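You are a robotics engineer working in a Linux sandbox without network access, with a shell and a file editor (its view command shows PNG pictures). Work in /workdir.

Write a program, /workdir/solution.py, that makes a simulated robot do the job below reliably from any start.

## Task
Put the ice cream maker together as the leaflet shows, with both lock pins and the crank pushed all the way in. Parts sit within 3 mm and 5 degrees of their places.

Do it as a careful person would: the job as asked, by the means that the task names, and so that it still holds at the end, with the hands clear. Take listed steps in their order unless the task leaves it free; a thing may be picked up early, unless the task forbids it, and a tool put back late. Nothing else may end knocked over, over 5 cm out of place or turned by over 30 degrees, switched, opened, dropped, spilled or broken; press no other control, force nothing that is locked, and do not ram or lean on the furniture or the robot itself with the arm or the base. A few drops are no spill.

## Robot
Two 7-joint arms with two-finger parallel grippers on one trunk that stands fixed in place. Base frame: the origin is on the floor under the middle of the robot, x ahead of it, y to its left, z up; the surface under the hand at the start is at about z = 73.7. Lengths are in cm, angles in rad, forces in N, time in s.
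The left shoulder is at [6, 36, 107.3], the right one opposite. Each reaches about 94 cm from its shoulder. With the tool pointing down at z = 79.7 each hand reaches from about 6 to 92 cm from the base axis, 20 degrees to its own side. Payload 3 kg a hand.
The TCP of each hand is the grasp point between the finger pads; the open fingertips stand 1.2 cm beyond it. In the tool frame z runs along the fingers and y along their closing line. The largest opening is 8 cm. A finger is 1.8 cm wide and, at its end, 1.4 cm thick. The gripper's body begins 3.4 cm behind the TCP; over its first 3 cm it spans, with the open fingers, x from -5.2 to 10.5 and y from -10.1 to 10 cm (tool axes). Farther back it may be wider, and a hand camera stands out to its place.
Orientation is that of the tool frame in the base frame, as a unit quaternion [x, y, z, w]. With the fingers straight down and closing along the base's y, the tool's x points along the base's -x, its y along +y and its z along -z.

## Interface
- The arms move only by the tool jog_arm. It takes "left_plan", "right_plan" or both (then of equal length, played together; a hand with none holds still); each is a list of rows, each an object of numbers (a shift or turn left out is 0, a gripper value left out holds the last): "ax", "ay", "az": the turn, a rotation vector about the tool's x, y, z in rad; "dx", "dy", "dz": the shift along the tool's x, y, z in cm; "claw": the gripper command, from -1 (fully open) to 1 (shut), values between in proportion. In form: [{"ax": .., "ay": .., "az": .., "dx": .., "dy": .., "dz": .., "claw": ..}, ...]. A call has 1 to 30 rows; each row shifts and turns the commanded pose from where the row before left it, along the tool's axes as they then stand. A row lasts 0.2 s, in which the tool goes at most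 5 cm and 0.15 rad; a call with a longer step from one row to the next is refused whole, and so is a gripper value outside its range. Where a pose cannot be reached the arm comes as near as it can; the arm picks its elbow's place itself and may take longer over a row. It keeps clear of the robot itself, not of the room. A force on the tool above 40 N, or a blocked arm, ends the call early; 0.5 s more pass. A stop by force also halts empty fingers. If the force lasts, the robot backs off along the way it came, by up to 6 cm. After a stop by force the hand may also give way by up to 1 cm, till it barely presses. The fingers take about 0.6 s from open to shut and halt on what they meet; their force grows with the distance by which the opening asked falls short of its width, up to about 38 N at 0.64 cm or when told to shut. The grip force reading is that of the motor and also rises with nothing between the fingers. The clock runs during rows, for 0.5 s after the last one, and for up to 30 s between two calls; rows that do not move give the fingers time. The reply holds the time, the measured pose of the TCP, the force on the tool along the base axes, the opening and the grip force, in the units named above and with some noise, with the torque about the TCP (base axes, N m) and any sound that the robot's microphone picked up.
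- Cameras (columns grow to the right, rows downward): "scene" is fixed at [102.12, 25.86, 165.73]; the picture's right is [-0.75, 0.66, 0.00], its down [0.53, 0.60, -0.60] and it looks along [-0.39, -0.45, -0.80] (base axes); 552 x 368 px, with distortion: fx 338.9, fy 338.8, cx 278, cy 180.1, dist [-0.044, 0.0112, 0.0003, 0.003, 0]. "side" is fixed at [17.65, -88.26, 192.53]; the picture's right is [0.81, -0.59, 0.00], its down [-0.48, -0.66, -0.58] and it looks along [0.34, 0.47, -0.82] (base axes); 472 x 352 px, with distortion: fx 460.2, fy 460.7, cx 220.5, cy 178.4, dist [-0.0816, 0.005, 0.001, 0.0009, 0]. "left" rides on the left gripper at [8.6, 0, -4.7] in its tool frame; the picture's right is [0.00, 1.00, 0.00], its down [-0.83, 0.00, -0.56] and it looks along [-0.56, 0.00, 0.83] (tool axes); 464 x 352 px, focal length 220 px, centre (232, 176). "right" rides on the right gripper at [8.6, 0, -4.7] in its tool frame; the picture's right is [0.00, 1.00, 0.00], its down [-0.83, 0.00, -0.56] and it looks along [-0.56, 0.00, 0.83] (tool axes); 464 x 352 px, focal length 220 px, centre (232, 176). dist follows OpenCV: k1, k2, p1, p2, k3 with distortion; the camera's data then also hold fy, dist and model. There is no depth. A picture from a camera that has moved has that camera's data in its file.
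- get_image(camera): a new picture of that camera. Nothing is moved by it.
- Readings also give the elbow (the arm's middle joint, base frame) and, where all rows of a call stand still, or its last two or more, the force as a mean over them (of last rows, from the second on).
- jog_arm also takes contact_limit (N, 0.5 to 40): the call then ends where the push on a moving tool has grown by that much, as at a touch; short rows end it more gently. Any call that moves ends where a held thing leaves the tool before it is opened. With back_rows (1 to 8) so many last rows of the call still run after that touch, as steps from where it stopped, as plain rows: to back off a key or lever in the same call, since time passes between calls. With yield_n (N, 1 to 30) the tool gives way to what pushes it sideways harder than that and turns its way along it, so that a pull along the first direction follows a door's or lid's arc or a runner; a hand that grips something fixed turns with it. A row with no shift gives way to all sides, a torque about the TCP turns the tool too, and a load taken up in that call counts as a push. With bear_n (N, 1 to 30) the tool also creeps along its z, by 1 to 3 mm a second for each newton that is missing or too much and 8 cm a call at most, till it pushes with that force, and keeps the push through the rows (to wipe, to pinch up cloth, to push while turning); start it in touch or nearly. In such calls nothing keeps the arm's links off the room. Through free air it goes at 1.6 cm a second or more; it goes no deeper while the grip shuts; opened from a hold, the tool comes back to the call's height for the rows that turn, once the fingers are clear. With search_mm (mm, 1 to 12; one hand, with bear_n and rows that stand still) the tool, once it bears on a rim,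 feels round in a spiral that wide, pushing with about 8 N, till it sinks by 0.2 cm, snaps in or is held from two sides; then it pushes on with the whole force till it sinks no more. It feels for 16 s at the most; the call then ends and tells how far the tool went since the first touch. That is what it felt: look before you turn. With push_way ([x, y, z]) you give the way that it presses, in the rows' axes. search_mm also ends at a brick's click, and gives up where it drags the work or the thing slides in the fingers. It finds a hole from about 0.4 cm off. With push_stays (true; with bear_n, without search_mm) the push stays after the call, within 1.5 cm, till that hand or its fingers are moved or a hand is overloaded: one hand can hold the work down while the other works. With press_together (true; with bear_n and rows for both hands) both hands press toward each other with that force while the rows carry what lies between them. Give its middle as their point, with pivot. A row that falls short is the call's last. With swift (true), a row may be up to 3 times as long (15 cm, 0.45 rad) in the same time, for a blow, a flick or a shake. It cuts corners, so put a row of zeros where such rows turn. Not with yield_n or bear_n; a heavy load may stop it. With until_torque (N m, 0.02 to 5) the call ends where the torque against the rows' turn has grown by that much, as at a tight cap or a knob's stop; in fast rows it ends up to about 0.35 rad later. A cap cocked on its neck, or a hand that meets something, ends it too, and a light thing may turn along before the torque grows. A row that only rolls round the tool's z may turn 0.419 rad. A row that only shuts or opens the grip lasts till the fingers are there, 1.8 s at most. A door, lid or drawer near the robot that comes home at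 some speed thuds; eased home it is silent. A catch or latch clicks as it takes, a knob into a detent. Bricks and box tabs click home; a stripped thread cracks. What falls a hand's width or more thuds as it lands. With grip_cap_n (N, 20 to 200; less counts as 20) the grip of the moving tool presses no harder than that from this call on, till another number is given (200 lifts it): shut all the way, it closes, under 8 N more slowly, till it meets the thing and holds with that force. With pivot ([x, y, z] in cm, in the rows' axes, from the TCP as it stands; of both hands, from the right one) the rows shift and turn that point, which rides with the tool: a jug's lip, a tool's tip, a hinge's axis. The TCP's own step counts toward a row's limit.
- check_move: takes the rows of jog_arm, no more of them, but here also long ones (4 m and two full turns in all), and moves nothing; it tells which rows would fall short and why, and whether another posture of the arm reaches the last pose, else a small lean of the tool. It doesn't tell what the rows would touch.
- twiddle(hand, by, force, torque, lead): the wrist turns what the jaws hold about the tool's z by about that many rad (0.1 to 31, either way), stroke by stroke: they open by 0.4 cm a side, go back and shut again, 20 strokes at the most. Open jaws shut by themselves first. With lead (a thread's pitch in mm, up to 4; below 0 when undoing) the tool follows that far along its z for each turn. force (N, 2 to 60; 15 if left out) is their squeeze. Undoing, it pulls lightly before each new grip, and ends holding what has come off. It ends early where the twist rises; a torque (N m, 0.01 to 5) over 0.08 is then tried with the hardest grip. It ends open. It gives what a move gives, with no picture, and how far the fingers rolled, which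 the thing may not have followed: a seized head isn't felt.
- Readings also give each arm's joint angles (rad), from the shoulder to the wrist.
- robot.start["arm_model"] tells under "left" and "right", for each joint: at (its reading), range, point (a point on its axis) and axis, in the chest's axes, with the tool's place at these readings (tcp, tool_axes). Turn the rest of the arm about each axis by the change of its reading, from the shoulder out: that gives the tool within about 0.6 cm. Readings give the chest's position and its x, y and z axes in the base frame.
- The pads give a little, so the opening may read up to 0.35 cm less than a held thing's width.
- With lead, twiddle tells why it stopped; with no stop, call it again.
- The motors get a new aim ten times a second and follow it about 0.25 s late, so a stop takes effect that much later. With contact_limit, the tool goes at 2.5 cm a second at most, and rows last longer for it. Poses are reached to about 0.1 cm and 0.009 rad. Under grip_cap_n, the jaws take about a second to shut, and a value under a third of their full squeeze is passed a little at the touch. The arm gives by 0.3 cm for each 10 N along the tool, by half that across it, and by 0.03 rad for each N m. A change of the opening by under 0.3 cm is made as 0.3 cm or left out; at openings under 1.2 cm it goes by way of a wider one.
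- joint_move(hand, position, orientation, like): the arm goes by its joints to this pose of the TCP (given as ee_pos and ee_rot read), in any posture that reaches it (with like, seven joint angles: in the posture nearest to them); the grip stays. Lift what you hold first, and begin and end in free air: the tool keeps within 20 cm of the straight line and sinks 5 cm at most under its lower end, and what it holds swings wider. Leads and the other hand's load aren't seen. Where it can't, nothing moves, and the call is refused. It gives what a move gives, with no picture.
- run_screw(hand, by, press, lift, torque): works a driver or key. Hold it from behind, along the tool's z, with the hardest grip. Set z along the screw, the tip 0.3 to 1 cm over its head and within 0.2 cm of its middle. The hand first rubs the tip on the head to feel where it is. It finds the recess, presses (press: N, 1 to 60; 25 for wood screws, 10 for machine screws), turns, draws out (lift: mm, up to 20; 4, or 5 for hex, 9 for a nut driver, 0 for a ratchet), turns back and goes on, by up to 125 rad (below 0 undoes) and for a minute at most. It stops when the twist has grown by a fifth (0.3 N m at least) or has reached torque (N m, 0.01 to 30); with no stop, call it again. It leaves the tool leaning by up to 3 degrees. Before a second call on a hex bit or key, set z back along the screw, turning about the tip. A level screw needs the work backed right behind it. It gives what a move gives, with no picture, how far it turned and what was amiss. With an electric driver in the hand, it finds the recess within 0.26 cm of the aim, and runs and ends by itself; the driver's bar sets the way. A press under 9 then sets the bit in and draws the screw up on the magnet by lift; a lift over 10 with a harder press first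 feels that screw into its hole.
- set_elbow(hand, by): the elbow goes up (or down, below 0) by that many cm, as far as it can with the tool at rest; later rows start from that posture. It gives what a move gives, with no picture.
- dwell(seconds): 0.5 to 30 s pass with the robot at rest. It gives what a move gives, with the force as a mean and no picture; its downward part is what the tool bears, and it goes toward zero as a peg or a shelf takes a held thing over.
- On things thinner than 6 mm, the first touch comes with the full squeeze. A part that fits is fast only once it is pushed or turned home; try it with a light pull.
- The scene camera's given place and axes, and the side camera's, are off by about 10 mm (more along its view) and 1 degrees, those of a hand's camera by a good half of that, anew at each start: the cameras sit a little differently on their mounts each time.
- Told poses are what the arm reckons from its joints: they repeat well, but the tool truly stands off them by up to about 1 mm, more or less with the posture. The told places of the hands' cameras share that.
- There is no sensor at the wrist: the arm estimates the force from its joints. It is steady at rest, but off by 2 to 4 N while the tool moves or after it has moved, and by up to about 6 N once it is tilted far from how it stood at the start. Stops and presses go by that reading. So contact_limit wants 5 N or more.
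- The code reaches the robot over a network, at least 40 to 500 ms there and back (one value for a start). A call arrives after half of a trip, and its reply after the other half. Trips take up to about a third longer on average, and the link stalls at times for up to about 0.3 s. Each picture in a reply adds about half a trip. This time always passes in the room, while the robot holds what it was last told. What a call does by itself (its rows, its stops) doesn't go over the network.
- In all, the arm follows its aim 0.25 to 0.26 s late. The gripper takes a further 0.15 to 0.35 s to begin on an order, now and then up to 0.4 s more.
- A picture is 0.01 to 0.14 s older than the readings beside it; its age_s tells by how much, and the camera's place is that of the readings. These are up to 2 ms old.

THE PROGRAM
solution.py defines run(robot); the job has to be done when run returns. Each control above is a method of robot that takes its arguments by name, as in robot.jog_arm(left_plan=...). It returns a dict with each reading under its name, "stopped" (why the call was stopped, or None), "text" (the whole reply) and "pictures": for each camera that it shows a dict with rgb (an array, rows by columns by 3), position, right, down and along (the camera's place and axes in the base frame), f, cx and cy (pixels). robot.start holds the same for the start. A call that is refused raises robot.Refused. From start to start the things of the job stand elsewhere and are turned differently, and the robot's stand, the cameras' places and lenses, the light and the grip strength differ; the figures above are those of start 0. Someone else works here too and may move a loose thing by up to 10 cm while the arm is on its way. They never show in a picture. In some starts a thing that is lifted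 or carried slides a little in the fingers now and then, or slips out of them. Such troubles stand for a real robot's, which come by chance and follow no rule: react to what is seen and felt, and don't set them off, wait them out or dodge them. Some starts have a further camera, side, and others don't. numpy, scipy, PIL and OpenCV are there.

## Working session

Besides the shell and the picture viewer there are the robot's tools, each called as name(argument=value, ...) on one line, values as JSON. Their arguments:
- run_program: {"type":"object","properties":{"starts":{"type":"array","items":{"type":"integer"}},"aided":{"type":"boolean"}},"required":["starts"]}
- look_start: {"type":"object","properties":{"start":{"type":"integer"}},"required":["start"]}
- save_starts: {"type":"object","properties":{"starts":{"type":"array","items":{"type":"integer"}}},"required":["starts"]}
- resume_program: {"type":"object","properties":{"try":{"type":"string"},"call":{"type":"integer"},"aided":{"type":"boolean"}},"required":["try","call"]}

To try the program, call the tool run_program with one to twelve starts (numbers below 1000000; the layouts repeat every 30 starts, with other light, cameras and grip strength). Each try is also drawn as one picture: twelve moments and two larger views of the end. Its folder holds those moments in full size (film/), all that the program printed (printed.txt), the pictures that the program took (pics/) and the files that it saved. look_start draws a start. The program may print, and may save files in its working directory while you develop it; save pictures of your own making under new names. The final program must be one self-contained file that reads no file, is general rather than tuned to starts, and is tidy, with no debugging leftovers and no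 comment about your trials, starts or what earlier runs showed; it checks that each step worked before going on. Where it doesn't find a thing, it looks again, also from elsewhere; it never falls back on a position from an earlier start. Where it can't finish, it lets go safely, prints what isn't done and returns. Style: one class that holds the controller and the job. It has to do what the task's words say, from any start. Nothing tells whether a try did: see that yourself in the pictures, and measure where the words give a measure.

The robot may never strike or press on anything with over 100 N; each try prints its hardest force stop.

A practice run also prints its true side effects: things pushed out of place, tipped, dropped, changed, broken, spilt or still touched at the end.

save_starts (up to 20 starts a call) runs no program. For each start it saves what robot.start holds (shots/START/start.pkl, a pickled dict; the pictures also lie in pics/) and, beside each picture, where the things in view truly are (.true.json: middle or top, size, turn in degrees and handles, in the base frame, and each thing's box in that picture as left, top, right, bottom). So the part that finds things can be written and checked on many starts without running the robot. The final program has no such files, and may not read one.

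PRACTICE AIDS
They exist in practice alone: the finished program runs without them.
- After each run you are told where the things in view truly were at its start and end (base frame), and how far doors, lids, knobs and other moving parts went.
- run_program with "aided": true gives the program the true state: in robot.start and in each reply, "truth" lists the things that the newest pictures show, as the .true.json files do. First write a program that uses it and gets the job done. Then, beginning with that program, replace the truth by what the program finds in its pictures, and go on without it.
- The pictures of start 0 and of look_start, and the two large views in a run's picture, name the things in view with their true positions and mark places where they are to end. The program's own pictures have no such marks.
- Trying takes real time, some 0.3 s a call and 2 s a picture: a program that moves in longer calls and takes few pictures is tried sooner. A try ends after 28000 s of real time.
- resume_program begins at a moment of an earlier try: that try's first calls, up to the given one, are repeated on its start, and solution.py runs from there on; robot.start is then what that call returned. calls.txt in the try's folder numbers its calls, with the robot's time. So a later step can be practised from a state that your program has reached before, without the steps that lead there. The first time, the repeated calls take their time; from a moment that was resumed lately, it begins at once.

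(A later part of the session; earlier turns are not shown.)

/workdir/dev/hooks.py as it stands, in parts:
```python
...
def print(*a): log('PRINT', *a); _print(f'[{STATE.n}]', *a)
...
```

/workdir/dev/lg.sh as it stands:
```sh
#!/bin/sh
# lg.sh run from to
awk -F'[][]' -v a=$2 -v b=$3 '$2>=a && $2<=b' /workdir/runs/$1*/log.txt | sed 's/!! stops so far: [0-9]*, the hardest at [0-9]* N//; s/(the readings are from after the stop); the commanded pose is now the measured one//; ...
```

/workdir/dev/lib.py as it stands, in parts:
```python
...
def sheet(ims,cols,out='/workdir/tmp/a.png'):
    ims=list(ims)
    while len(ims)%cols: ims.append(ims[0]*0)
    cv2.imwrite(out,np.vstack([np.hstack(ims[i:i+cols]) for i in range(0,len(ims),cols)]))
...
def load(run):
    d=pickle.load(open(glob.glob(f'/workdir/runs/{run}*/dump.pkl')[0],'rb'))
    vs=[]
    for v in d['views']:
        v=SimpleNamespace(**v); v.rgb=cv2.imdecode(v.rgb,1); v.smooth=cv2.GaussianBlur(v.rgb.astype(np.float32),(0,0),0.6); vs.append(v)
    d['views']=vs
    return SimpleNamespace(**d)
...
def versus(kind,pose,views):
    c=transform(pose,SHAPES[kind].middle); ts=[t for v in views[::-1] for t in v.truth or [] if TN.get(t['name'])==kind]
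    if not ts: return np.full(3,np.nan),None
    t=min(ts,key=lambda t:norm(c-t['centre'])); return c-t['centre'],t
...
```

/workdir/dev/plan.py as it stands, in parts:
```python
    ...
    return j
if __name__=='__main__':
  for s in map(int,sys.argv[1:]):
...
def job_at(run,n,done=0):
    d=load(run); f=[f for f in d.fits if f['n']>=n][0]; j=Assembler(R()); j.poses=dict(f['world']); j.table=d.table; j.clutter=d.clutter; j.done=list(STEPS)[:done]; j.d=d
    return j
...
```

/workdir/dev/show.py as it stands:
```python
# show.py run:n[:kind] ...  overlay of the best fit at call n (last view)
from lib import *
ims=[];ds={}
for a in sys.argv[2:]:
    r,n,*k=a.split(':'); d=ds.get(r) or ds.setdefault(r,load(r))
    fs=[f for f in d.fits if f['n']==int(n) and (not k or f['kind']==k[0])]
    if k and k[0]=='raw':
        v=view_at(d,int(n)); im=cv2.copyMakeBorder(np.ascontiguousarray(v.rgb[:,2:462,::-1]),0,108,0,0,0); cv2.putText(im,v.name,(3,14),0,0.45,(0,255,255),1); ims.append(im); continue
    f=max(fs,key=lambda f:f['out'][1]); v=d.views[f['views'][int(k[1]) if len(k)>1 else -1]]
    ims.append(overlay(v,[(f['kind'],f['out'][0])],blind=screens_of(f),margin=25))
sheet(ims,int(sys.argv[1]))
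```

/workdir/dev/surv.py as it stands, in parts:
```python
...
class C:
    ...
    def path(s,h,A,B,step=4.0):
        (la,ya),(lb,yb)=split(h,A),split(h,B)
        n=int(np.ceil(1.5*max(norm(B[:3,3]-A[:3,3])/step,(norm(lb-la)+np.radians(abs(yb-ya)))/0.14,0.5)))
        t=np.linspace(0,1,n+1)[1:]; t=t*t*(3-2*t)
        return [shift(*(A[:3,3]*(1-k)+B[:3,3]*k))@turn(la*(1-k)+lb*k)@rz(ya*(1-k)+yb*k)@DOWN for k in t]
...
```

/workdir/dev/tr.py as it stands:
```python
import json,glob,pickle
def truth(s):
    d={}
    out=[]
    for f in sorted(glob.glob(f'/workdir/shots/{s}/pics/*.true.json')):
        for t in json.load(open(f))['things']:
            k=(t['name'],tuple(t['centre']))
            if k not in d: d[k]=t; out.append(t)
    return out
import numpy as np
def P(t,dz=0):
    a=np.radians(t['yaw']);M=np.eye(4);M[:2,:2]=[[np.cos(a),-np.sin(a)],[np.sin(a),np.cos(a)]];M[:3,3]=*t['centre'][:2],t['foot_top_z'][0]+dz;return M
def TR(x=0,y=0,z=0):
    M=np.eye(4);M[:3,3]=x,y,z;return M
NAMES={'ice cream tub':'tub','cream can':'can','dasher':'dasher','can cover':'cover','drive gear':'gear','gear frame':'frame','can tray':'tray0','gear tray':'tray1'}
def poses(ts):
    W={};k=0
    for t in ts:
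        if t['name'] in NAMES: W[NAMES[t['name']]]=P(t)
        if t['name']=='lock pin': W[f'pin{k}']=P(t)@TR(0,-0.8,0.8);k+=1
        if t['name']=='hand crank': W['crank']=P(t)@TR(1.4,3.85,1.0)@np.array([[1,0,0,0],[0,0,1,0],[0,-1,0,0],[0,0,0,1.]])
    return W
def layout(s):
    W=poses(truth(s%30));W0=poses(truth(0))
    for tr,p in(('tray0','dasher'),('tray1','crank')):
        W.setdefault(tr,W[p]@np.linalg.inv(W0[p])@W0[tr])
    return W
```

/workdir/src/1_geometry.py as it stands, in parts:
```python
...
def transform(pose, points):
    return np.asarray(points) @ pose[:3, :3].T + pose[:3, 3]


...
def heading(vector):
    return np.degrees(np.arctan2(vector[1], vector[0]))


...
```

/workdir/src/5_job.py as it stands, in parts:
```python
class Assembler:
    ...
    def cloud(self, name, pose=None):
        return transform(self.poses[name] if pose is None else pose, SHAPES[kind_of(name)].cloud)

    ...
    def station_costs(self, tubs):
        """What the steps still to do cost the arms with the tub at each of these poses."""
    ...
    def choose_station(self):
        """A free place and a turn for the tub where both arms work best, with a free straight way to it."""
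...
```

View /workdir/tmp/a.png

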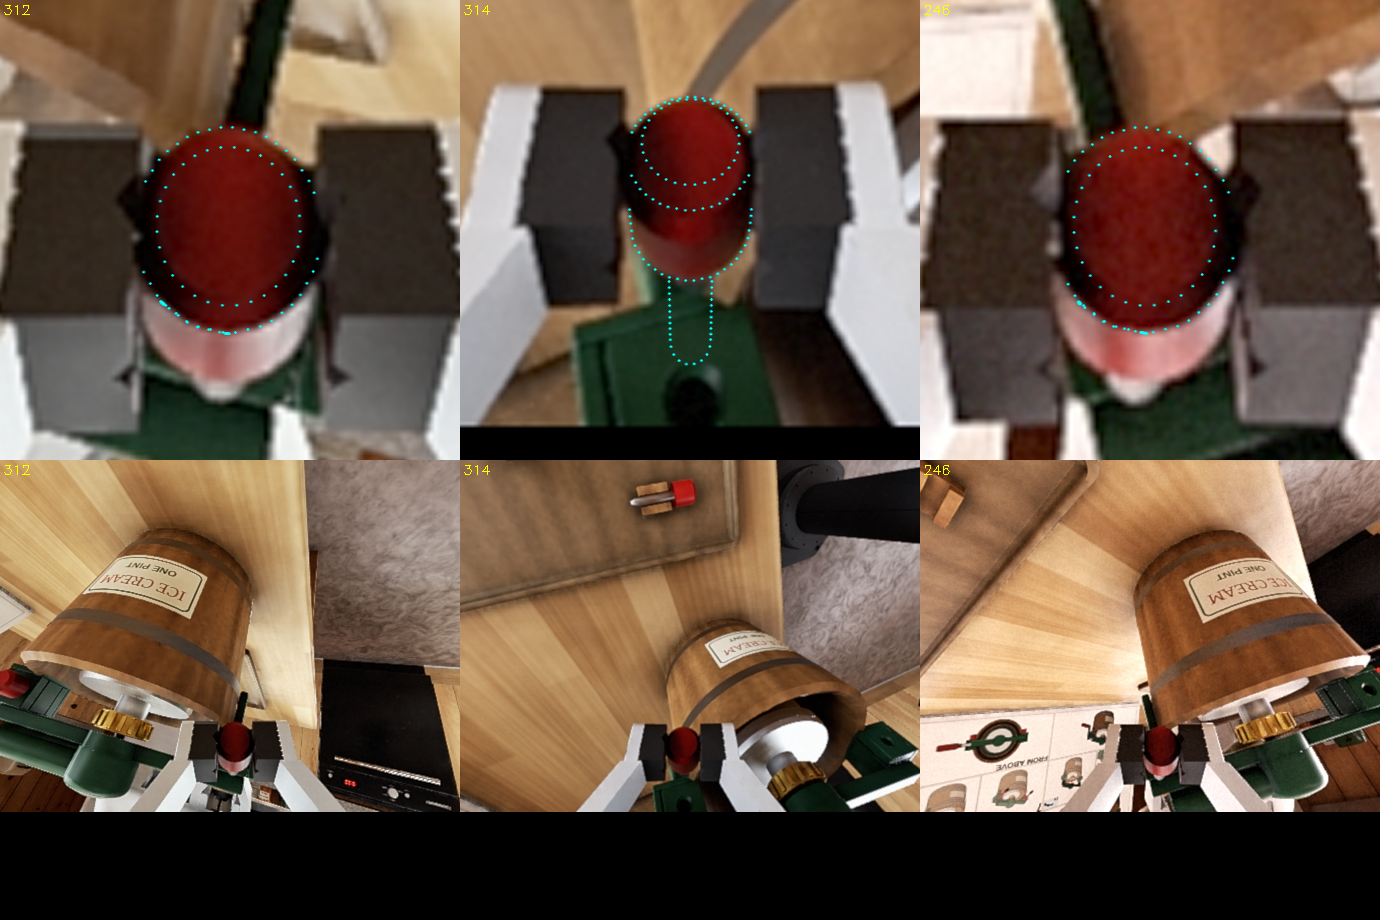

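```bash
cd /workdir && for a in "182 279 316" "183 281 316" "183 351 386" "183 420 455" "184 215 249"; do echo == $a; sh dev/lg.sh 015_start$a 150 | grep -v '] \. '; done
```

```text
== 182 279 316
[282] refit ok pin n=1 v=2 share 0.48 moved 0.05 err [-0.03 0. -0.03] yaw 0.4 tilt 0.5/0
[283] grip pin 2 right [ 0. -1.5 0.62] lean [ -2. -10. 0.] roll -62 strain 0.2
[286] refit ok pin n=1 v=1 share 0.49 moved 0.03 err [-0.01 0.04 -0.03] yaw 0.9 tilt 0.6/0
[288] refit ok pin n=1 v=1 share 0.51 moved 0.03 err [-0.01 0.01 -0.06] yaw 0.4 tilt 0.6/0
[296] held pin n=31 v=1 share 0.45 moved 0.36 err [ 0.34 -0.06 -0.85] yaw 0.4 tilt 14.8/0 inhand [-1.64 -0.02 1.44]
[303] refit ok framed tub n=1 v=1 share 0.52 moved 0.17 at [63.48 -8.08 83.42]
[308] held pin n=1 v=1 share 0.45 moved 0.06 err [ 0.48 0.37 -0.66] yaw 0.0 tilt 15.2/20 inhand [-1.69 -0.02 1.45]
[310] held pin n=1 v=1 share 0.43 moved 0.04 err [ 0.42 0.45 -0.63] yaw -0.3 tilt 14.9/19 inhand [-1.72 -0.02 1.47]
[310] refit ok framed tub n=1 v=2 share 0.44 moved 0.21 at [63.65 -7.97 83.42]
[312] held pin n=1 v=1 share 0.43 moved 0.03 err [ 0.49 0.42 -0.62] yaw -0.4 tilt 14.9/19 inhand [-1.7 -0.03 1.46]
== 183 281 316
[284] refit ok pin n=1 v=2 share 0.43 moved 0.07 err [-0.13 0.01 0.03] yaw 0.8 tilt 0.8/0
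[285] grip pin 1 right [ 0. -1.5 0.62] lean [ -2. -11. 0.] roll -62 strain 0.2
[288] refit ok pin n=1 v=1 share 0.45 moved 0.07 err [-0.08 -0.04 0.03] yaw 1.0 tilt 0.8/0
[290] refit ok pin n=1 v=1 share 0.45 moved 0.04 err [-0.1 -0.09 0.02] yaw -0.0 tilt 0.8/0
[298] held pin n=31 v=1 share 0.31 moved 0.16 err [ 0.46 -0.16 0.21] yaw -1.5 tilt 17.3/5 inhand [-1.98 -0.01 0.85]
[305] refit ok framed tub n=1 v=1 share 0.55 moved 0.07 at [65.91 -8.2 83.83]
[310] held pin n=1 v=1 share 0.34 moved 0.15 err [ 0.25 0.54 -0.02] yaw 0.7 tilt 15.5/27 inhand [-2.09 -0. 0.96]
[312] held pin n=1 v=1 share 0.38 moved 0.12 err [ 0.36 0.72 -0.11] yaw 0.2 tilt 15.5/27 inhand [-2.19 -0.01 1.02]
[312] refit ok framed tub n=1 v=2 share 0.39 moved 0.03 at [65.94 -8.18 83.82]
[314] held pin n=1 v=1 share 0.43 moved 0.06 err [ 0.26 0.69 -0.12] yaw 0.6 tilt 15.4/26 inhand [-2.24 -0.02 1.06]
== 183 351 386
[352] refit FAIL pin n=1 v=2 share 0.02 moved 0.02 err [ 1.31 5.18 12.99] yaw -28.7 tilt 14.7/37
[352] refit ok pin n=4 v=2 share 0.32 moved 0.12 err [-0.12 -0.04 0.23] yaw -1.5 tilt 0.2/37
[356] refit ok pin n=1 v=2 share 0.39 moved 0.11 err [-0.1 0.03 0.16] yaw -2.2 tilt 0.4/37
[357] grip pin 1 right [ 0. -1.5 0.62] lean [10. -0. 0.] roll 29 strain 0.1
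[360] refit ok pin n=1 v=1 share 0.47 moved 0.10 err [-0.04 -0.04 0.15] yaw -1.6 tilt 0.4/37
[362] refit ok pin n=1 v=1 share 0.48 moved 0.24 err [-0.1 -0.28 0.11] yaw 0.2 tilt 0.4/37
[368] held pin n=31 v=1 share 0.43 moved 0.23 err [-0.03 0.07 -0.07] yaw 0.3 tilt 0.2/36 inhand [-1.48 0.01 1.1 ]
[375] refit ok framed tub n=1 v=1 share 0.55 moved 0.15 at [66.21 -8.17 83.89]
[380] held pin n=1 v=1 share 0.44 moved 0.13 err [-0.03 0.05 -0.08] yaw 0.7 tilt 15.0/50 inhand [-1.59 -0. 1.17]
[382] held pin n=1 v=1 share 0.42 moved 0.05 err [-0.08 -0.03 -0.03] yaw 0.4 tilt 15.3/51 inhand [-1.54 -0. 1.14]
[382] refit ok framed tub n=1 v=2 share 0.41 moved 0.06 at [66.2 -8.17 83.84]
[384] held pin n=1 v=1 share 0.41 moved 0.04 err [-0. -0.03 -0.02] yaw -0.2 tilt 15.4/51 inhand [-1.59 -0.01 1.15]
== 183 420 455
[421] refit ok pin n=1 v=2 share 0.47 moved 0.05 err [-0.09 -0. 0.09] yaw -0.6 tilt 0.5/3
[422] grip pin 2 right [ 0. -1.5 0.62] lean [ -3. -10. 0.] roll -69 strain 0.2
[425] refit ok pin n=1 v=1 share 0.45 moved 0.07 err [-0.06 -0.05 0.09] yaw -0.1 tilt 0.5/3
[427] refit ok pin n=1 v=1 share 0.44 moved 0.10 err [-0.15 -0.12 0.06] yaw -1.4 tilt 0.5/3
[435] held pin n=31 v=1 share 0.29 moved 0.09 err [ 0.4 -0.18 0.17] yaw -2.5 tilt 16.7/2 inhand [-2.04 -0.01 0.87]
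[442] refit ok framed tub n=1 v=1 share 0.49 moved 0.19 at [66.49 -7.9 83.85]
[449] held pin n=1 v=1 share 0.40 moved 0.17 err [ 0.52 0.34 -0.1 ] yaw -0.9 tilt 15.3/21 inhand [-2.16 0.01 0.99]
[451] held pin n=1 v=1 share 0.35 moved 0.10 err [ 0.56 0.35 -0.11] yaw -0.1 tilt 14.8/20 inhand [-2.24 0.01 1.04]
[451] refit ok framed tub n=1 v=2 share 0.42 moved 0.13 at [66.42 -7.96 83.75]
[453] held pin n=1 v=1 share 0.38 moved 0.03 err [ 0.58 0.45 -0.15] yaw -0.6 tilt 15.1/20 inhand [-2.27 0.01 1.06]
== 184 215 249
[217] refit ok pin n=1 v=2 share 0.43 moved 0.04 err [ 0.06 -0. 0.03] yaw 1.7 tilt 0.7/0
[218] grip pin 1 right [ 0. -1.5 0.62] lean [ -1. -11. 0.] roll -75 strain 0.3
[221] refit ok pin n=1 v=1 share 0.44 moved 0.06 err [ 0. -0.01 0.03] yaw 2.0 tilt 0.7/0
[223] refit ok pin n=1 v=1 share 0.51 moved 0.04 err [0.04 0.01 0.02] yaw 2.1 tilt 0.7/0
[231] held pin n=31 v=1 share 0.42 moved 0.21 err [ 0.26 -0.1 -0.61] yaw -0.1 tilt 15.5/2 inhand [-1.69 0. 1.31]
[238] refit ok framed tub n=1 v=1 share 0.49 moved 0.11 at [66.25 12.05 82.53]
[242] held pin n=1 v=1 share 0.42 moved 0.04 err [ 0.22 0.4 -0.55] yaw -1.4 tilt 14.6/23 inhand [-1.72 -0.01 1.34]
[244] held pin n=1 v=1 share 0.45 moved 0.01 err [ 0.24 0.48 -0.59] yaw -1.0 tilt 14.4/22 inhand [-1.71 -0.01 1.33]
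[244] refit ok framed tub n=1 v=2 share 0.34 moved 0.10 at [66.27 11.95 82.54]
[246] held pin n=1 v=1 share 0.39 moved 0.01 err [ 0.21 0.48 -0.58] yaw -0.6 tilt 14.6/23 inhand [-1.71 -0.02 1.33]
```

```bash
cd /workdir/dev && export OMP_NUM_THREADS=1 OPENBLAS_NUM_THREADS=1; cat > /tmp/a.py <<'E'
import sys; sys.path.insert(0,'/workdir/dev')
from lib import *
for r,ns in (('015_start180',(245,252,266,268,270)),('015_start182',(288,296,308,312)),('015_start183',(290,298,310,314))):
    d=load(r)
    for n in ns:
        fs=[f for f in d.fits if f['n']==n and f['kind']=='pin']; v=d.views[fs[0]['views'][-1]]
        for f in ([fs[0],max(fs,key=lambda f:f['out'][1])] if len(fs)>1 else fs):
            h=inv(v.tool)@f['out'][0]; e,t=versus('pin',f['out'][0],[v])
            print(r[-3:],n,f"{f['out'][1]:.2f}",h[:3,3],'axis in tool',h[:3,1],'axis',f['out'][0][:3,1],e,{k:t[k] for k in t if k not in('name','box')}, 'truth in tool',transform(inv(v.tool),t['centre']))
E
python /tmp/a.py; python show.py 3 015_start180:252:pin 015_start180:266:pin 015_start180:270:pin 015_start182:296:pin 015_start183:298:pin 015_start184:231:pin
```

```text
180 245 0.57 [-1.49 -0.01  4.78] axis in tool [-0.99  0.    0.17] axis [1.   0.04 0.  ] [ 0.09  0.04 -0.17] {'centre': [53.1, -47.4, 75.0], 'size': [1.6, 4.8, 1.6], 'yaw': -88.0, 'tilt': 0, 'foot_top_z': [74.2, 75.8]} truth in tool [-2.22 -0.04  4.73]
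180 252 0.40 [-1.32 -0.    0.96] axis in tool [-0.99 -0.    0.17] axis [1.   0.05 0.  ] [ 0.13 -0.04 -0.03] {'centre': [52.9, -47.3, 96.0], 'size': [1.6, 4.8, 1.6], 'yaw': -87.0, 'tilt': 0, 'foot_top_z': [95.2, 96.8]} truth in tool [-1.99  0.04  1.04]
180 252 0.43 [-1.56 -0.01  0.94] axis in tool [-1.    0.   -0.09] axis [0.96 0.05 0.26] [ 0.33 -0.04  0.23] {'centre': [52.9, -47.3, 96.0], 'size': [1.6, 4.8, 1.6], 'yaw': -87.0, 'tilt': 0, 'foot_top_z': [95.2, 96.8]} truth in tool [-1.99  0.04  1.04]
180 266 0.43 [-1.29 -0.    0.94] axis in tool [-0.99 -0.    0.17] axis [0.35 0.94 0.  ] [ 0.07 -0.   -0.08] {'centre': [68.3, -26.1, 90.5], 'size': [1.6, 4.8, 1.6], 'yaw': -20.0, 'tilt': 15, 'foot_top_z': [89.5, 91.5]} truth in tool [-2.07  0.08  1.02]
180 268 0.48 [-1.24 -0.    0.96] axis in tool [-0.99  0.    0.16] axis [0.36 0.93 0.01] [ 0.03  0.05 -0.06] {'centre': [60.9, -23.4, 92.4], 'size': [1.6, 4.8, 1.6], 'yaw': -21.0, 'tilt': 11, 'foot_top_z': [91.4, 93.4]} truth in tool [-1.98  0.02  1.03]
180 270 0.43 [-1.23 -0.    0.94] axis in tool [-0.99 -0.    0.16] axis [0.36 0.93 0.01] [ 0.02  0.02 -0.1 ] {'centre': [65.1, -24.3, 87.5], 'size': [1.6, 4.8, 1.6], 'yaw': -21.0, 'tilt': 11, 'foot_top_z': [86.5, 88.4]} truth in tool [-2.01  0.04  0.98]
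182 288 0.51 [-1.38 -0.08  4.79] axis in tool [-0.98 -0.    0.17] axis [ 0.97 -0.24  0.01] [-0.01  0.01 -0.06] {'centre': [57.6, -34.0, 75.6], 'size': [1.6, 4.8, 1.6], 'yaw': -104.0, 'tilt': 0, 'foot_top_z': [74.8, 76.4]} truth in tool [-2.2  -0.09  4.87]
182 296 0.28 [-1.43 -0.04  0.9 ] axis in tool [-0.98 -0.    0.18] axis [ 0.97 -0.24  0.01] [ 0.07 -0.02 -0.15] {'centre': [57.6, -33.9, 96.6], 'size': [1.6, 4.8, 1.6], 'yaw': -104.0, 'tilt': 0, 'foot_top_z': [95.8, 97.4]} truth in tool [-2.17 -0.04  0.89]
182 296 0.45 [-1.64 -0.02  1.44] axis in tool [-0.9  -0.    0.43] axis [ 0.94 -0.23 -0.26] [ 0.34 -0.06 -0.85] {'centre': [57.6, -33.9, 96.6], 'size': [1.6, 4.8, 1.6], 'yaw': -104.0, 'tilt': 0, 'foot_top_z': [95.8, 97.4]} truth in tool [-2.17 -0.04  0.89]
182 308 0.45 [-1.69 -0.02  1.45] axis in tool [-0.9  -0.    0.43] axis [ 0.54  0.84 -0.03] [ 0.48  0.37 -0.66] {'centre': [56.6, -10.7, 93.8], 'size': [1.6, 4.8, 1.6], 'yaw': -32.0, 'tilt': 20, 'foot_top_z': [92.3, 95.2]} truth in tool [-2.17  0.01  0.94]
182 312 0.43 [-1.7  -0.03  1.46] axis in tool [-0.9  -0.    0.43] axis [ 0.54  0.84 -0.03] [ 0.49  0.42 -0.62] {'centre': [53.8, -8.0, 88.7], 'size': [1.6, 4.8, 1.6], 'yaw': -32.0, 'tilt': 19, 'foot_top_z': [87.2, 90.2]} truth in tool [-2.12 -0.    0.96]
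183 290 0.45 [-1.38 -0.12  4.72] axis in tool [-0.99 -0.02  0.17] axis [ 0.97 -0.24  0.01] [-0.1  -0.09  0.02] {'centre': [63.0, -33.0, 75.9], 'size': [1.6, 4.8, 1.6], 'yaw': -104.0, 'tilt': 0, 'foot_top_z': [75.1, 76.7]} truth in tool [-2.24 -0.03  4.89]
183 298 0.26 [-1.47  0.    0.79] axis in tool [-0.98  0.    0.18] axis [ 0.97 -0.24  0.  ] [ 0.   -0.03 -0.06] {'centre': [63.0, -33.1, 96.9], 'size': [1.6, 4.8, 1.6], 'yaw': -103.0, 'tilt': 5, 'foot_top_z': [96.0, 97.8]} truth in tool [-2.26  0.03  0.88]
183 298 0.31 [-1.98 -0.01  0.85] axis in tool [-0.99 -0.01 -0.11] axis [ 0.92 -0.24  0.3 ] [ 0.46 -0.16  0.21] {'centre': [63.0, -33.1, 96.9], 'size': [1.6, 4.8, 1.6], 'yaw': -103.0, 'tilt': 5, 'foot_top_z': [96.0, 97.8]} truth in tool [-2.26  0.03  0.88]
183 310 0.34 [-2.09 -0.    0.96] axis in tool [-0.99 -0.01 -0.11] axis [ 0.43  0.9  -0.01] [ 0.25  0.54 -0.02] {'centre': [74.1, -18.9, 90.9], 'size': [1.6, 4.8, 1.6], 'yaw': -26.0, 'tilt': 27, 'foot_top_z': [89.3, 92.6]} truth in tool [-2.29 -0.01  0.91]
183 314 0.43 [-2.24 -0.02  1.06] axis in tool [-1.   -0.01 -0.1 ] axis [0.41 0.91 0.  ] [ 0.26  0.69 -0.12] {'centre': [71.0, -16.7, 88.3], 'size': [1.6, 4.8, 1.6], 'yaw': -25.0, 'tilt': 26, 'foot_top_z': [86.7, 90.0]} truth in tool [-2.29 -0.03  0.92]
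```

View /workdir/tmp/a.png

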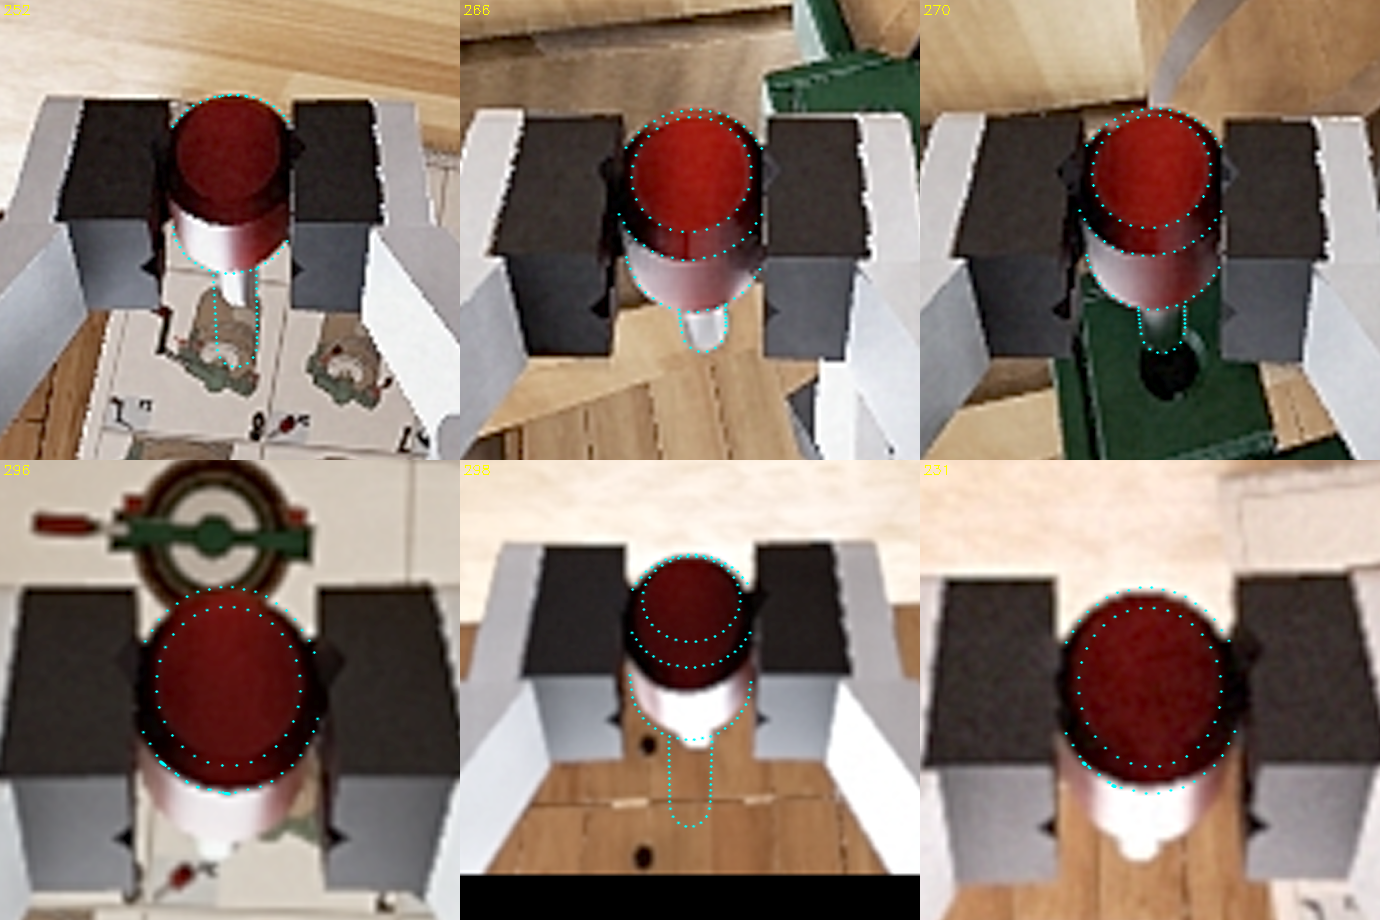

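```bash
cd /workdir && for a in "185 262 345" "186 205 232" "187 243 275" "183 76 112"; do echo == $a; sh dev/lg.sh 015_start$a 170 | grep -E -v 'look_at|park|settle' | head -44; done
```

```text
== 185 262 345
[262] held pin n=1 v=1 share 0.51 moved 0.01 err [-0.01 -0.04 -0.12] yaw 0.2 tilt 0.5/1 inhand [ 0.54 -0. 1.49]
[264] . r push_in>feel 17 t 556.4 [55.76 15.74 87.96] F [-8. -3. 0.] w 1.44 33.3 {'cl': 16} Fo [ 3. -0. 0.] [63.64, 18.98, 88.22] 
[265] . r push_in>push_home>feel 8 t 558.9 [57.6 16.37 87.92] F [-8. -3. 2.] w 1.44 33.0 {'cl': 24} Fo [ 3. -0. 0.] [63.65, 18.99, 88.23] 
[266] . r push_in>push_home>feel 26 t 561.4 [57.98 16.43 87.93] F [-2. -0. -1.] w 1.44 33.5 {'cl': 12} Fo [ 1. -1. -0.] [63.94, 19.23, 88.34] !! stopped in row 7 (right h
[267] . r push_in>push_home>move 1 t 562.4 [57.96 16.44 87.91] F [-1. 0. -1.] w 1.44 33.1 Fo [ 0. -1. -0.] [63.94, 19.22, 88.34] 
[268] . l push_in>unbrace>move 4 t 564.1 [65.3 19.64 88.29] F [-1. -1. 1.] w 0.0 25.5 Fo [-1. 0. -1.] [57.97, 16.43, 87.92] 
[268] release short -0.36
[269] . r push_in>release>set_fingers 1 t 565.4 [57.97 16.43 87.92] F [-1. 0. -1.] w 2.48 0.1 Fo [-1. -1. 1.] [65.3, 19.65, 88.31] 
[270] . r push_in>release>move 5 t 567.3 [54.53 15.29 90.93] F [-1. 0. -1.] w 2.48 0.1 Fo [-2. -2. 0.] [65.37, 19.71, 88.33] 
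[277] refit ok framed tub n=1 v=2 share 0.51 moved 0.32 at [58.34 25.12 82.57]
[277] refit ok pin n=2 v=2 share 0.55 moved 0.40 err [ 0.04 0.06 -0.08] yaw 0.3 tilt 0.6/3
[277] INSPECT pin 1 True [0. 0.11 0.72] [-0.1 -0. 0.04]
[277] ATTEMPT pin 2 t=593.4
[281] refit ok pin n=1 v=2 share 0.44 moved 0.07 err [ 0.02 -0.01 -0.01] yaw 1.3 tilt 0.6/0
[282] grip pin 2 right [ 0. -1.5 0.72] lean [ 2. -20. 0.] roll -72 strain 0.6
[283] . r pick>take_hold>set_fingers 1 t 606.1 [64.06 -0.55 96.26] F [-1. 0. 0.] w 3.16 0.1 
[284] . r pick>take_hold>travel>move 17 t 610.4 [61.47 1.4 96.26] F [-1. -0. 0.] w 3.16 0.1 
[285] refit ok pin n=1 v=1 share 0.47 moved 0.03 err [ 0.02 -0.04 -0.01] yaw 1.4 tilt 0.6/0
[286] . r pick>take_hold>move 6 t 613.1 [61.81 1.31 79.19] F [-0. 1. 1.] w 3.16 0.2 
[287] refit ok pin n=1 v=1 share 0.40 moved 0.03 err [-0. -0.05 -0.03] yaw 0.9 tilt 0.6/0
[290] . r pick>take_hold>feel 14 t 619.6 [63.21 1.48 75.41] F [-1. -1. -0.] w 3.16 0.0 {'cl': 7} 
[291] . r pick>take_hold>set_fingers 1 t 621.1 [63.24 1.46 75.46] F [-1. -1. -0.] w 1.44 33.4 
[292] . r pick>move 5 t 623.0 [63.25 1.45 78.43] F [-0. 1. -2.] w 1.44 32.9 
[293] . r pick>move 8 t 625.5 [63.26 1.45 96.34] F [-1. -0. -0.] w 1.44 32.8 
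[294] held pin n=31 v=1 share 0.49 moved 0.30 err [ 0.47 0.03 -0.37] yaw -0.1 tilt 6.9/0 inhand [-1.46 0.01 1.54]
[298] . l push_in>brace>set_fingers 1 t 630.7 [ 37.97 42.04 111.28] F [-0. -0. -0.] w 0.0 25.8 
[299] . l push_in>brace>travel>move 17 t 635.0 [60.25 34.6 91.1 ] F [-1. 0. 1.] w 0.0 25.5 
[300] refit ok framed tub n=1 v=1 share 0.44 moved 0.09 at [58.26 25.15 82.59]
[301] . l push_in>brace>move 3 t 637.2 [59.62 34.5 88.15] F [-0. -0. -0.] w 0.0 25.9 
[303] . r push_in>aim>travel>move 28 t 645.0 [48.83 25.97 91.81] F [-0. 0. 0.] w 1.44 32.8 
[304] held pin n=1 v=1 share 0.41 moved 0.09 err [ 0.4 0.15 -0.31] yaw -0.2 tilt 0.2/7 inhand [-1.38 0.01 1.5 ]
[305] . r push_in>aim>move 3 t 647.2 [46.26 33.61 91.81] F [-0. 0. 0.] w 1.44 33.0 
[306] held pin n=1 v=1 share 0.47 moved 0.03 err [ 0.41 0.15 -0.33] yaw 0.2 tilt 0.1/7 inhand [-1.37 0.01 1.47]
[306] refit ok framed tub n=1 v=2 share 0.40 moved 0.13 at [58.21 25.05 82.66]
[307] . r push_in>aim>move 5 t 650.1 [48.37 30.15 88.03] F [ 0. 1. -0.] w 1.44 32.8 
[308] held pin n=31 v=1 share 0.34 moved 0.05 err [ 0.36 0.05 -0.34] yaw 0.3 tilt 0.1/7 inhand [-1.33 0.01 1.45]
[312] . r push_in>feel 17 t 658.6 [49.85 30.95 87.88] F [-13. -3. -1.] w 1.44 33.0 {'cl': 16} Fo [8. 1. 0.] [58.93, 34.42, 88.2] 
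[313] . r push_in>push_home>feel 10 t 661.5 [52.05 31.67 87.49] F [-15. -5. -6.] w 1.44 32.6 {'cl': 24} Fo [12. 4. 0.] [59.12, 34.49, 88.23] 
[314] . r push_in>push_home>feel 26 t 664.6 [52.82 32.03 87.52] F [-1. -1. 0.] w 0.48 32.7 {'cl': 12} Fo [ 0. 0. -0.] [59.24, 34.61, 88.28] !! stopped in row 11 (right ha
[314] PRINT pin 2: the pin 2 slipped out of the fingers
[315] . l recover>move 8 t 667.1 [59.23 34.58 98.56] F [-0. -2. 0.] w 0.0 25.3 
[316] . r recover>move 7 t 669.4 [52.74 32.03 96.14] F [-0. 0. -0.] w 0.48 32.8 
[321] refit ok framed tub n=1 v=2 share 0.43 moved 0.49 at [58.46 25.48 82.65]
[321] ATTEMPT pin 2 t=683.8
== 186 205 232
[205] . l pick>take_hold>move 6 t 379.9 [80.34 40.02 79.73] F [-1. -2. -1.] w 6.52 0.0 
[206] refit ok gear n=1 v=1 share 0.37 moved 0.16 err [-0.02 -0. -0.01] yaw 69.8 tilt 1.6/0
[210] . l pick>take_hold>feel 14 t 385.6 [80.84 39.9 75.84] F [-1. -2. 0.] w 6.52 0.0 {'cl': 7} 
[211] . l pick>take_hold>set_fingers 1 t 387.4 [80.83 39.88 75.8 ] F [-1. -2. -0.] w 3.96 36.5 
[212] . l pick>move 5 t 389.0 [80.86 39.91 78.76] F [-1. -2. -2.] w 3.96 36.9 
[213] . l pick>move 8 t 391.1 [80.93 39.93 96.61] F [-0. -2. -0.] w 3.96 37.4 
[214] held gear n=31 v=1 share 0.46 moved 0.08 err [ 0.01 -0.06 0.01] yaw 65.9 tilt 0.6/0 inhand [ 0.26 -0.02 1.5 ]
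[216] . l lower_in>aim>travel>move 20 t 396.4 [58.73 6.44 96.3 ] F [-0. -1. -2.] w 3.96 36.9 
[217] held gear n=1 v=1 share 0.46 moved 0.06 err [0.01 0.04 0.02] yaw 66.7 tilt 1.1/1 inhand [ 0.32 -0.02 1.49]
[218] . l lower_in>aim>move 3 t 397.6 [66.63 7.7 96.59] F [-2. -1. -2.] w 3.96 37.1 
[219] held gear n=1 v=1 share 0.49 moved 0.05 err [-0.03 0.06 -0.01] yaw 66.6 tilt 0.3/0 inhand [ 0.37 -0.01 1.46]
[219] refit ok tub n=1 v=2 share 0.36 moved 0.11 err [ 0.11 0.01 -0.05] yaw 0.2 tilt 0.0/0
[220] . l lower_in>aim>move 5 t 399.8 [62.77 6.96 91.74] F [ 0. -1. -1.] w 3.96 36.6 
[221] held gear n=1 v=1 share 0.46 moved 0.04 err [-0.02 0.06 -0.05] yaw 66.5 tilt 0.2/0 inhand [ 0.33 -0.02 1.48]
[224] . l lower_in>feel 18 t 405.4 [62.8 7.07 88.9 ] F [-1. -1. -0.] w 3.96 36.6 {'cl': 9} !! stopped in row 17 (left hand): the force on the tool changed by as much as w
[224] release short 0.02
[225] . l lower_in>release>set_fingers 1 t 406.6 [62.79 7.07 88.9 ] F [-0. -2. -0.] w 4.96 0.1 
[226] . l lower_in>release>move 5 t 408.1 [62.53 7.89 92.82] F [-0. -2. -2.] w 4.96 0.0 
[230] refit ok tub n=1 v=2 share 0.36 moved 0.10 err [ 0.03 -0.02 -0.09] yaw 0.8 tilt 0.0/0
[230] refit FAIL gear n=2 v=2 share 0.28 moved 0.17 err [-0.05 0.02 0.09] yaw 66.6 tilt 0.2/0
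[230] INSPECT gear False [0.02 0.01 0.35] [0.01 0.01 0.02]
== 187 243 275
[244] refit ok pin n=1 v=2 share 0.47 moved 0.05 err [-0.03 0.04 -0.06] yaw 0.2 tilt 0.5/0
[245] grip pin 1 right [ 0. -1.5 0.62] lean [ 2. -10. 0.] roll -61 strain 0.2
[246] . r pick>take_hold>set_fingers 1 t 477.0 [ 61.63 -12.81 97.39] F [-1. 0. -0.] w 3.21 0.0 
[247] . r pick>take_hold>travel>move 13 t 480.3 [ 60.44 -11.14 97.36] F [-0. -2. -0.] w 3.21 0.1 
[248] refit ok pin n=1 v=1 share 0.50 moved 0.03 err [-0.02 0.02 -0.06] yaw 0.9 tilt 0.6/0
[249] . r pick>take_hold>move 6 t 482.6 [ 60.52 -11.23 80.41] F [-2. -2. 2.] w 3.21 0.0 
[250] refit ok pin n=1 v=1 share 0.51 moved 0.07 err [ 0.05 0.03 -0.06] yaw 1.0 tilt 0.6/0
[254] . r pick>take_hold>feel 14 t 489.3 [ 61.37 -10.93 76.58] F [-2. 0. 3.] w 3.23 0.2 {'cl': 7} 
[255] . r pick>take_hold>set_fingers 1 t 490.6 [ 61.37 -10.94 76.59] F [-2. 0. 4.] w 1.49 24.9 
[256] . r pick>move 5 t 492.1 [ 61.4 -10.92 79.47] F [-0. -0. -3.] w 0.0 18.3 !! stopped in row 5 (right hand): the held thing left the tool; the commanded pose is now th
[256] PRINT pin 1: the pin 1 slipped out of the fingers
[257] . l recover>move 1 t 493.1 [ 38.01 42. 112.39] F [-0. -2. 0.] w 5.06 0.1 
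[258] . r recover>move 14 t 496.7 [ 61.38 -10.95 97.4 ] F [-1. -2. -1.] w 0.0 18.3 
[262] refit ok framed tub n=1 v=2 share 0.47 moved 0.13 at [63.37 8.5 83.8 ]
[262] ATTEMPT pin 1 t=502.8
[266] refit FAIL pin n=1 v=2 share 0.19 moved 0.82 err [-0.95 1.41 -1.61] yaw 83.2 tilt 0.2/12
[266] refit ok pin n=3 v=2 share 0.48 moved 0.29 err [ 0.05 0.1 -0.16] yaw 1.1 tilt 0.2/12
[270] refit ok pin n=1 v=2 share 0.47 moved 0.02 err [ 0.05 0.09 -0.13] yaw 1.0 tilt 0.3/12
[271] grip pin 1 right [ 0. -1.5 0.62] lean [ 1. -10. 0.] roll -63 strain 0.2
[272] . r pick>take_hold>set_fingers 1 t 523.1 [ 61.31 -13.03 97.36] F [-2. -0. 1.] w 3.19 0.1 
[273] . r pick>take_hold>travel>move 14 t 526.6 [ 60.25 -10.95 97.37] F [-1. -1. -0.] w 3.19 0.0 
[274] refit ok pin n=1 v=1 share 0.52 moved 0.04 err [ 0.08 0.07 -0.13] yaw 0.9 tilt 0.3/12
[275] . r pick>take_hold>move 6 t 528.9 [ 60.58 -11.01 80.4 ] F [-0. -1. 1.] w 3.19 0.1 
== 183 76 112
[76] refit ok can n=1 v=1 share 0.67 moved 0.08 err [-0.12 0. 0.04] yaw 95.4 tilt 0.3/0
[80] . l pick>take_hold>feel 14 t 193.0 [74.12 26.65 85.14] F [-1. 0. 1.] w 1.95 0.0 {'cl': 7} 
[81] . l pick>take_hold>set_fingers 1 t 194.2 [74.13 26.66 85.14] F [-0. 0. 1.] w 0.29 28.3 
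[82] . l pick>move 5 t 195.9 [74.1 26.73 88.12] F [ 1. 1. -3.] w 0.29 27.8 
[83] . l pick>move 8 t 197.4 [74.11 26.71 98.15] F [-0. 2. 0.] w 0.0 21.8 !! stopped in row 5 (left hand): the held thing left the tool; the commanded pose is now the mea
[83] PRINT can: the can slipped out of the fingers
[84] . l recover>move 1 t 198.3 [74.12 26.67 98.15] F [ 0. 2. -0.] w 0.0 22.6 
[85] . r recover>move 1 t 199.1 [ 38.02 -41.99 112.59] F [-1. -1. 0.] w 3.18 0.0 
[89] refit ok tub n=1 v=2 share 0.40 moved 0.06 err [-0.01 0.07 -0.11] yaw 0.4 tilt 0.3/0
[89] ATTEMPT can t=205.6
[89] SLIDE [67.97 -5.59] -27 -> [66.47 -8.59] -30 [4. 0.3 0.3 0.3 0.3 0.2 0.4 0.4 6.6 0.4 0.4 1.2 0.4 0.4 0.7]
[92] . r arrange_tub>slide_tub>take_hold>set_fingers 1 t 214.7 [ 38.02 -42. 112.59] F [-1. 0. 2.] w 3.18 0.1 
[93] . r slide_tub>take_hold>travel>move 29 t 221.2 [ 63.25 -11.05 97.5 ] F [-2. -1. 3.] w 3.18 0.1 
[94] refit ok tub n=1 v=1 share 0.45 moved 0.15 err [-0.03 0.22 -0.13] yaw 0.5 tilt 0.3/0
[95] . r arrange_tub>slide_tub>take_hold>move 3 t 222.9 [ 63.22 -10.92 89.96] F [-0. -3. 3.] w 3.18 0.0 
[96] refit ok tub n=1 v=1 share 0.42 moved 0.18 err [-0.05 0.05 -0.1 ] yaw -0.6 tilt 0.3/0
[98] . r arrange_tub>slide_tub>take_hold>feel 14 t 227.5 [ 63.05 -11.06 85.94] F [-1. -2. 3.] w 3.18 0.0 {'cl': 7} 
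[99] . r arrange_tub>slide_tub>take_hold>set_fingers 1 t 228.8 [ 63.13 -11.1 85.98] F [ 1. -3. 2.] w 1.15 28.4 
[100] . r arrange_tub>slide_tub 30 t 235.4 [ 61.29 -13.62 86. ] F [1. 2. 2.] w 1.17 27.5 
[101] . r arrange_tub>slide_tub>set_fingers 1 t 236.7 [ 61.25 -13.69 85.98] F [ 0. -2. 2.] w 3.17 0.1 
[106] refit ok tub n=1 v=2 share 0.43 moved 0.44 err [-0.07 0.02 -0.14] yaw 0.4 tilt 0.5/0
[111] refit FAIL can n=1 v=2 share 0.10 moved 0.16 err [ 2.79 1.48 -0.61] yaw 106.1 tilt 0.9/0
[111] refit ok can n=6 v=2 share 0.72 moved 0.29 err [-0. 0.03 0.08] yaw 106.9 tilt 0.1/0
```

```bash
cd /workdir/dev && export OMP_NUM_THREADS=1 OPENBLAS_NUM_THREADS=1; grep -h -E 'SLIDE|INSPECT crank' ../runs/015_*/log.txt | cut -c1-150; cat > map.py <<'E'
from plan import *
def draw(j,g=None,s=5,title=''):
    im=np.full((int(85*s),int(130*s),3),255,'u1'); c=j.poses['tub'][1,3]
    def P(p): return np.c_[(c+65-p[:,1])*s,(115-p[:,0])*s].astype(int)
    for n in j.poses:
        for u in P(j.cloud(n)): cv2.circle(im,tuple(u),1,(120,120,120) if 'tray' in n else (0,0,200) if n=='tub' else (0,120,0),-1)
    for u in P(j.clutter): cv2.circle(im,tuple(u),1,(200,0,200),-1)
    if g is not None:
        for u in P(j.cloud('tub',g)): cv2.circle(im,tuple(u),1,(255,0,0),-1)
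    cv2.putText(im,title,(3,14),0,0.5,(0,0,0),1)
    return im
if __name__=='__main__':
    ims=[]
    for r in sys.argv[1:]:
        j=job_at(r,36); g=j.choose_station(); print(r,j.station_costs(np.array([j.poses['tub'],g])).round(1),g[:2,3],heading(g[:,0])); ims.append(draw(j,g,title=r))
    sheet(ims,2)
E
python map.py 015_start181 015_start188 015_start184 015_start183
```

```text
[30] SLIDE [ 75.4  -29.18] -2 -> [ 58.9  -15.68] -30 [1.  0.3 0.3 0.3 0.3 0.3 0.4 0.4 2.4 0.4 0.4 1.2 0.4 0.4 0.7]
[51] SLIDE [ 60.54 -16.45] -41 -> [ 59.04 -16.45] -20 [1.8 0.4 0.4 0.4 0.4 0.3 0.4 0.4 1.6 0.4 0.4 1.2 0.4 0.4 0.8]
[378] INSPECT crank True [-0.23  0.09  0.34] [-0.23 -0.06 -0.07]
[394] INSPECT crank True [-0.12  0.26  0.83] [-0.12  0.1  -0.24]
[190] SLIDE [81.28 16.48] -102 -> [66.28 11.98] -50 [1.3 4.9 0.4 0.4 3.2 0.4 0.4 1.5 0.4 0.4 0.6]
[197] SLIDE [81.25 16.42] -102 -> [66.25 11.92] -50 [1.3 4.8 0.4 0.4 3.2 0.4 0.4 1.5 0.4 0.4 0.6]
[204] SLIDE [81.25 16.4 ] -102 -> [66.25 11.9 ] -50 [1.3 4.8 0.4 0.4 3.2 0.4 0.4 1.5 0.4 0.4 0.6]
[211] SLIDE [81.24 16.41] -102 -> [66.24 11.91] -50 [1.3 4.8 0.4 0.4 3.2 0.4 0.4 1.5 0.4 0.4 0.6]
[30] SLIDE [ 76.08 -14.15] 180 -> [64.08 -8.15] -30 [2.  0.3 0.3 0.3 0.3 0.2 0.4 0.4 3.  0.4 0.4 1.2 0.4 0.4 0.7]
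[30] SLIDE [ 79.03 -10.05] 63 -> [67.03 -7.05] -30 [5.2 0.3 0.3 0.3 0.3 0.2 0.4 0.4 6.3 0.4 0.4 1.3 0.4 0.5 0.7]
[50] SLIDE [68.7  -7.18] -11 -> [67.2  -5.68] -30 [5.8 0.3 0.3 0.3 0.3 0.2 0.4 0.4 5.5 0.4 0.4 1.3 0.4 0.6 0.7]
[89] SLIDE [67.97 -5.59] -27 -> [66.47 -8.59] -30 [4.  0.3 0.3 0.3 0.3 0.2 0.4 0.4 6.6 0.4 0.4 1.2 0.4 0.4 0.7]
[332] SLIDE [66.11 -7.98] -22 -> [66.11 -7.98] -30 [3.6 0.4 0.4 5.4 0.4 0.4 1.2 0.4 0.4 0.7]
[398] SLIDE [66.48 -8.09] -25 -> [66.48 -8.09] -60 [0.5 0.4 0.4 1.7 0.4 0.4 0.6]
[30] SLIDE [81.53 12.8 ] -9 -> [66.53 11.3 ] -50 [1.3 0.  0.  0.  0.  4.4 0.4 0.4 3.6 0.4 0.4 1.5 0.4 0.4 0.6]
[30] SLIDE [70.71 29.17] -88 -> [57.21 26.17] -60 [1.  0.  0.  0.  0.  9.2 0.5 0.5 1.6 2.  0.6 1.4 0.5 0.4 0.6]
[321] SLIDE [58.46 25.48] -74 -> [58.46 25.48] -50 [1.1 0.8 0.5 1.6 0.4 0.4 0.6]
[30] SLIDE [76.96 13.66] -116 -> [61.96  7.66] -40 [1.2 0.  0.  0.  0.  0.1 0.4 0.4 1.4 0.4 0.4 1.3 0.4 0.4 0.6]
[30] SLIDE [79.93 14.35] -41 -> [63.43  8.35] -40 [1.4 0.  0.  0.  0.  0.3 0.4 0.4 1.5 0.4 0.4 1.3 0.4 0.4 0.6]
[403] INSPECT crank True [-0.17  0.23  1.71] [-0.17 -0.02 -0.25]
[418] INSPECT crank True [-0.17  0.23  1.74] [-0.17  0.07 -0.22]
[218] SLIDE [76.96 20.19] 69 -> [61.96 15.69] -70 [0.4 1.3 0.5 0.5 2.  0.6 0.6 1.4 0.5 0.5 0.6]
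[225] SLIDE [76.99 20.22] 69 -> [60.49 17.22] -70 [0.4 1.2 0.5 0.5 1.7 0.6 0.6 1.4 0.5 0.5 0.6]
[232] SLIDE [77.03 20.18] 69 -> [60.53 17.18] -70 [0.4 1.2 0.5 0.5 1.7 0.6 0.6 1.4 0.5 0.5 0.6]
[239] SLIDE [77.03 20.16] 69 -> [60.53 17.16] -70 [0.4 1.2 0.5 0.5 1.7 0.6 0.6 1.4 0.5 0.5 0.6]
[30] SLIDE [77.98  4.71] 100 -> [65.98  4.71] -40 [2.1 0.  0.  0.  0.  0.3 0.4 0.4 2.6 0.4 0.4 1.3 0.4 0.4 0.6]
[51] SLIDE [67.08  4.62] -32 -> [65.58  3.12] -40 [1.6 0.  0.  0.  0.  0.1 0.4 0.4 2.6 0.4 0.4 1.3 0.4 0.4 0.6]
[306] SLIDE [67.15  3.54] -34 -> [65.65  2.04] -60 [0.6 0.5 0.5 1.5 0.4 0.4 0.6]
[413] INSPECT crank True [-0.24  0.19  1.32] [-0.24 -0.08 -0.2 ]
[427] INSPECT crank True [-0.21  0.36  1.  ] [-0.21  0.1  -0.36]
015_start181 [[ 1.   6.8  6.8  6.8  6.8 50.  10.2  3.6 50.  50.  50.  50.   4.5  0.7  1.1]
 [ 1.7  4.1  4.1  4.1  4.1 50.  10.8  2.8 50.  50.  50.  50.   5.9  1.2  1. ]] [81.43 16.46] -90.0
015_start188 [[50.   0.4  0.4  0.4  0.4 50.  50.  50.   1.2 50.  50.   1.3 50.  50.   0.7]
 [ 1.   0.3  0.3  0.3  0.3 50.   6.2  1.5 50.  50.  50.  50.   3.   0.6  0.6]] [76.94 20.17] -90.0
015_start184 [[50.   0.9  0.9  0.9  0.9 50.  50.  50.  50.   4.9  1.3  1.2 50.  50.   0.7]
 [ 1.3  0.   0.   0.   0.   4.5  0.4  0.4  3.9  0.4  0.4  1.5  0.4  0.4  0.6]] [66.71 11.18] -50.0
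015_start183 [[50.  50.  50.  50.  50.   1.  50.  50.   1.3  7.5 50.   1.5 50.  50.  50. ]
 [ 5.9  0.3  0.3  0.3  0.3  0.2  0.4  0.4  5.3  0.4  0.4  1.3  0.4  0.6  0.7]] [67.18 -5.36] -29.999999999999996
```

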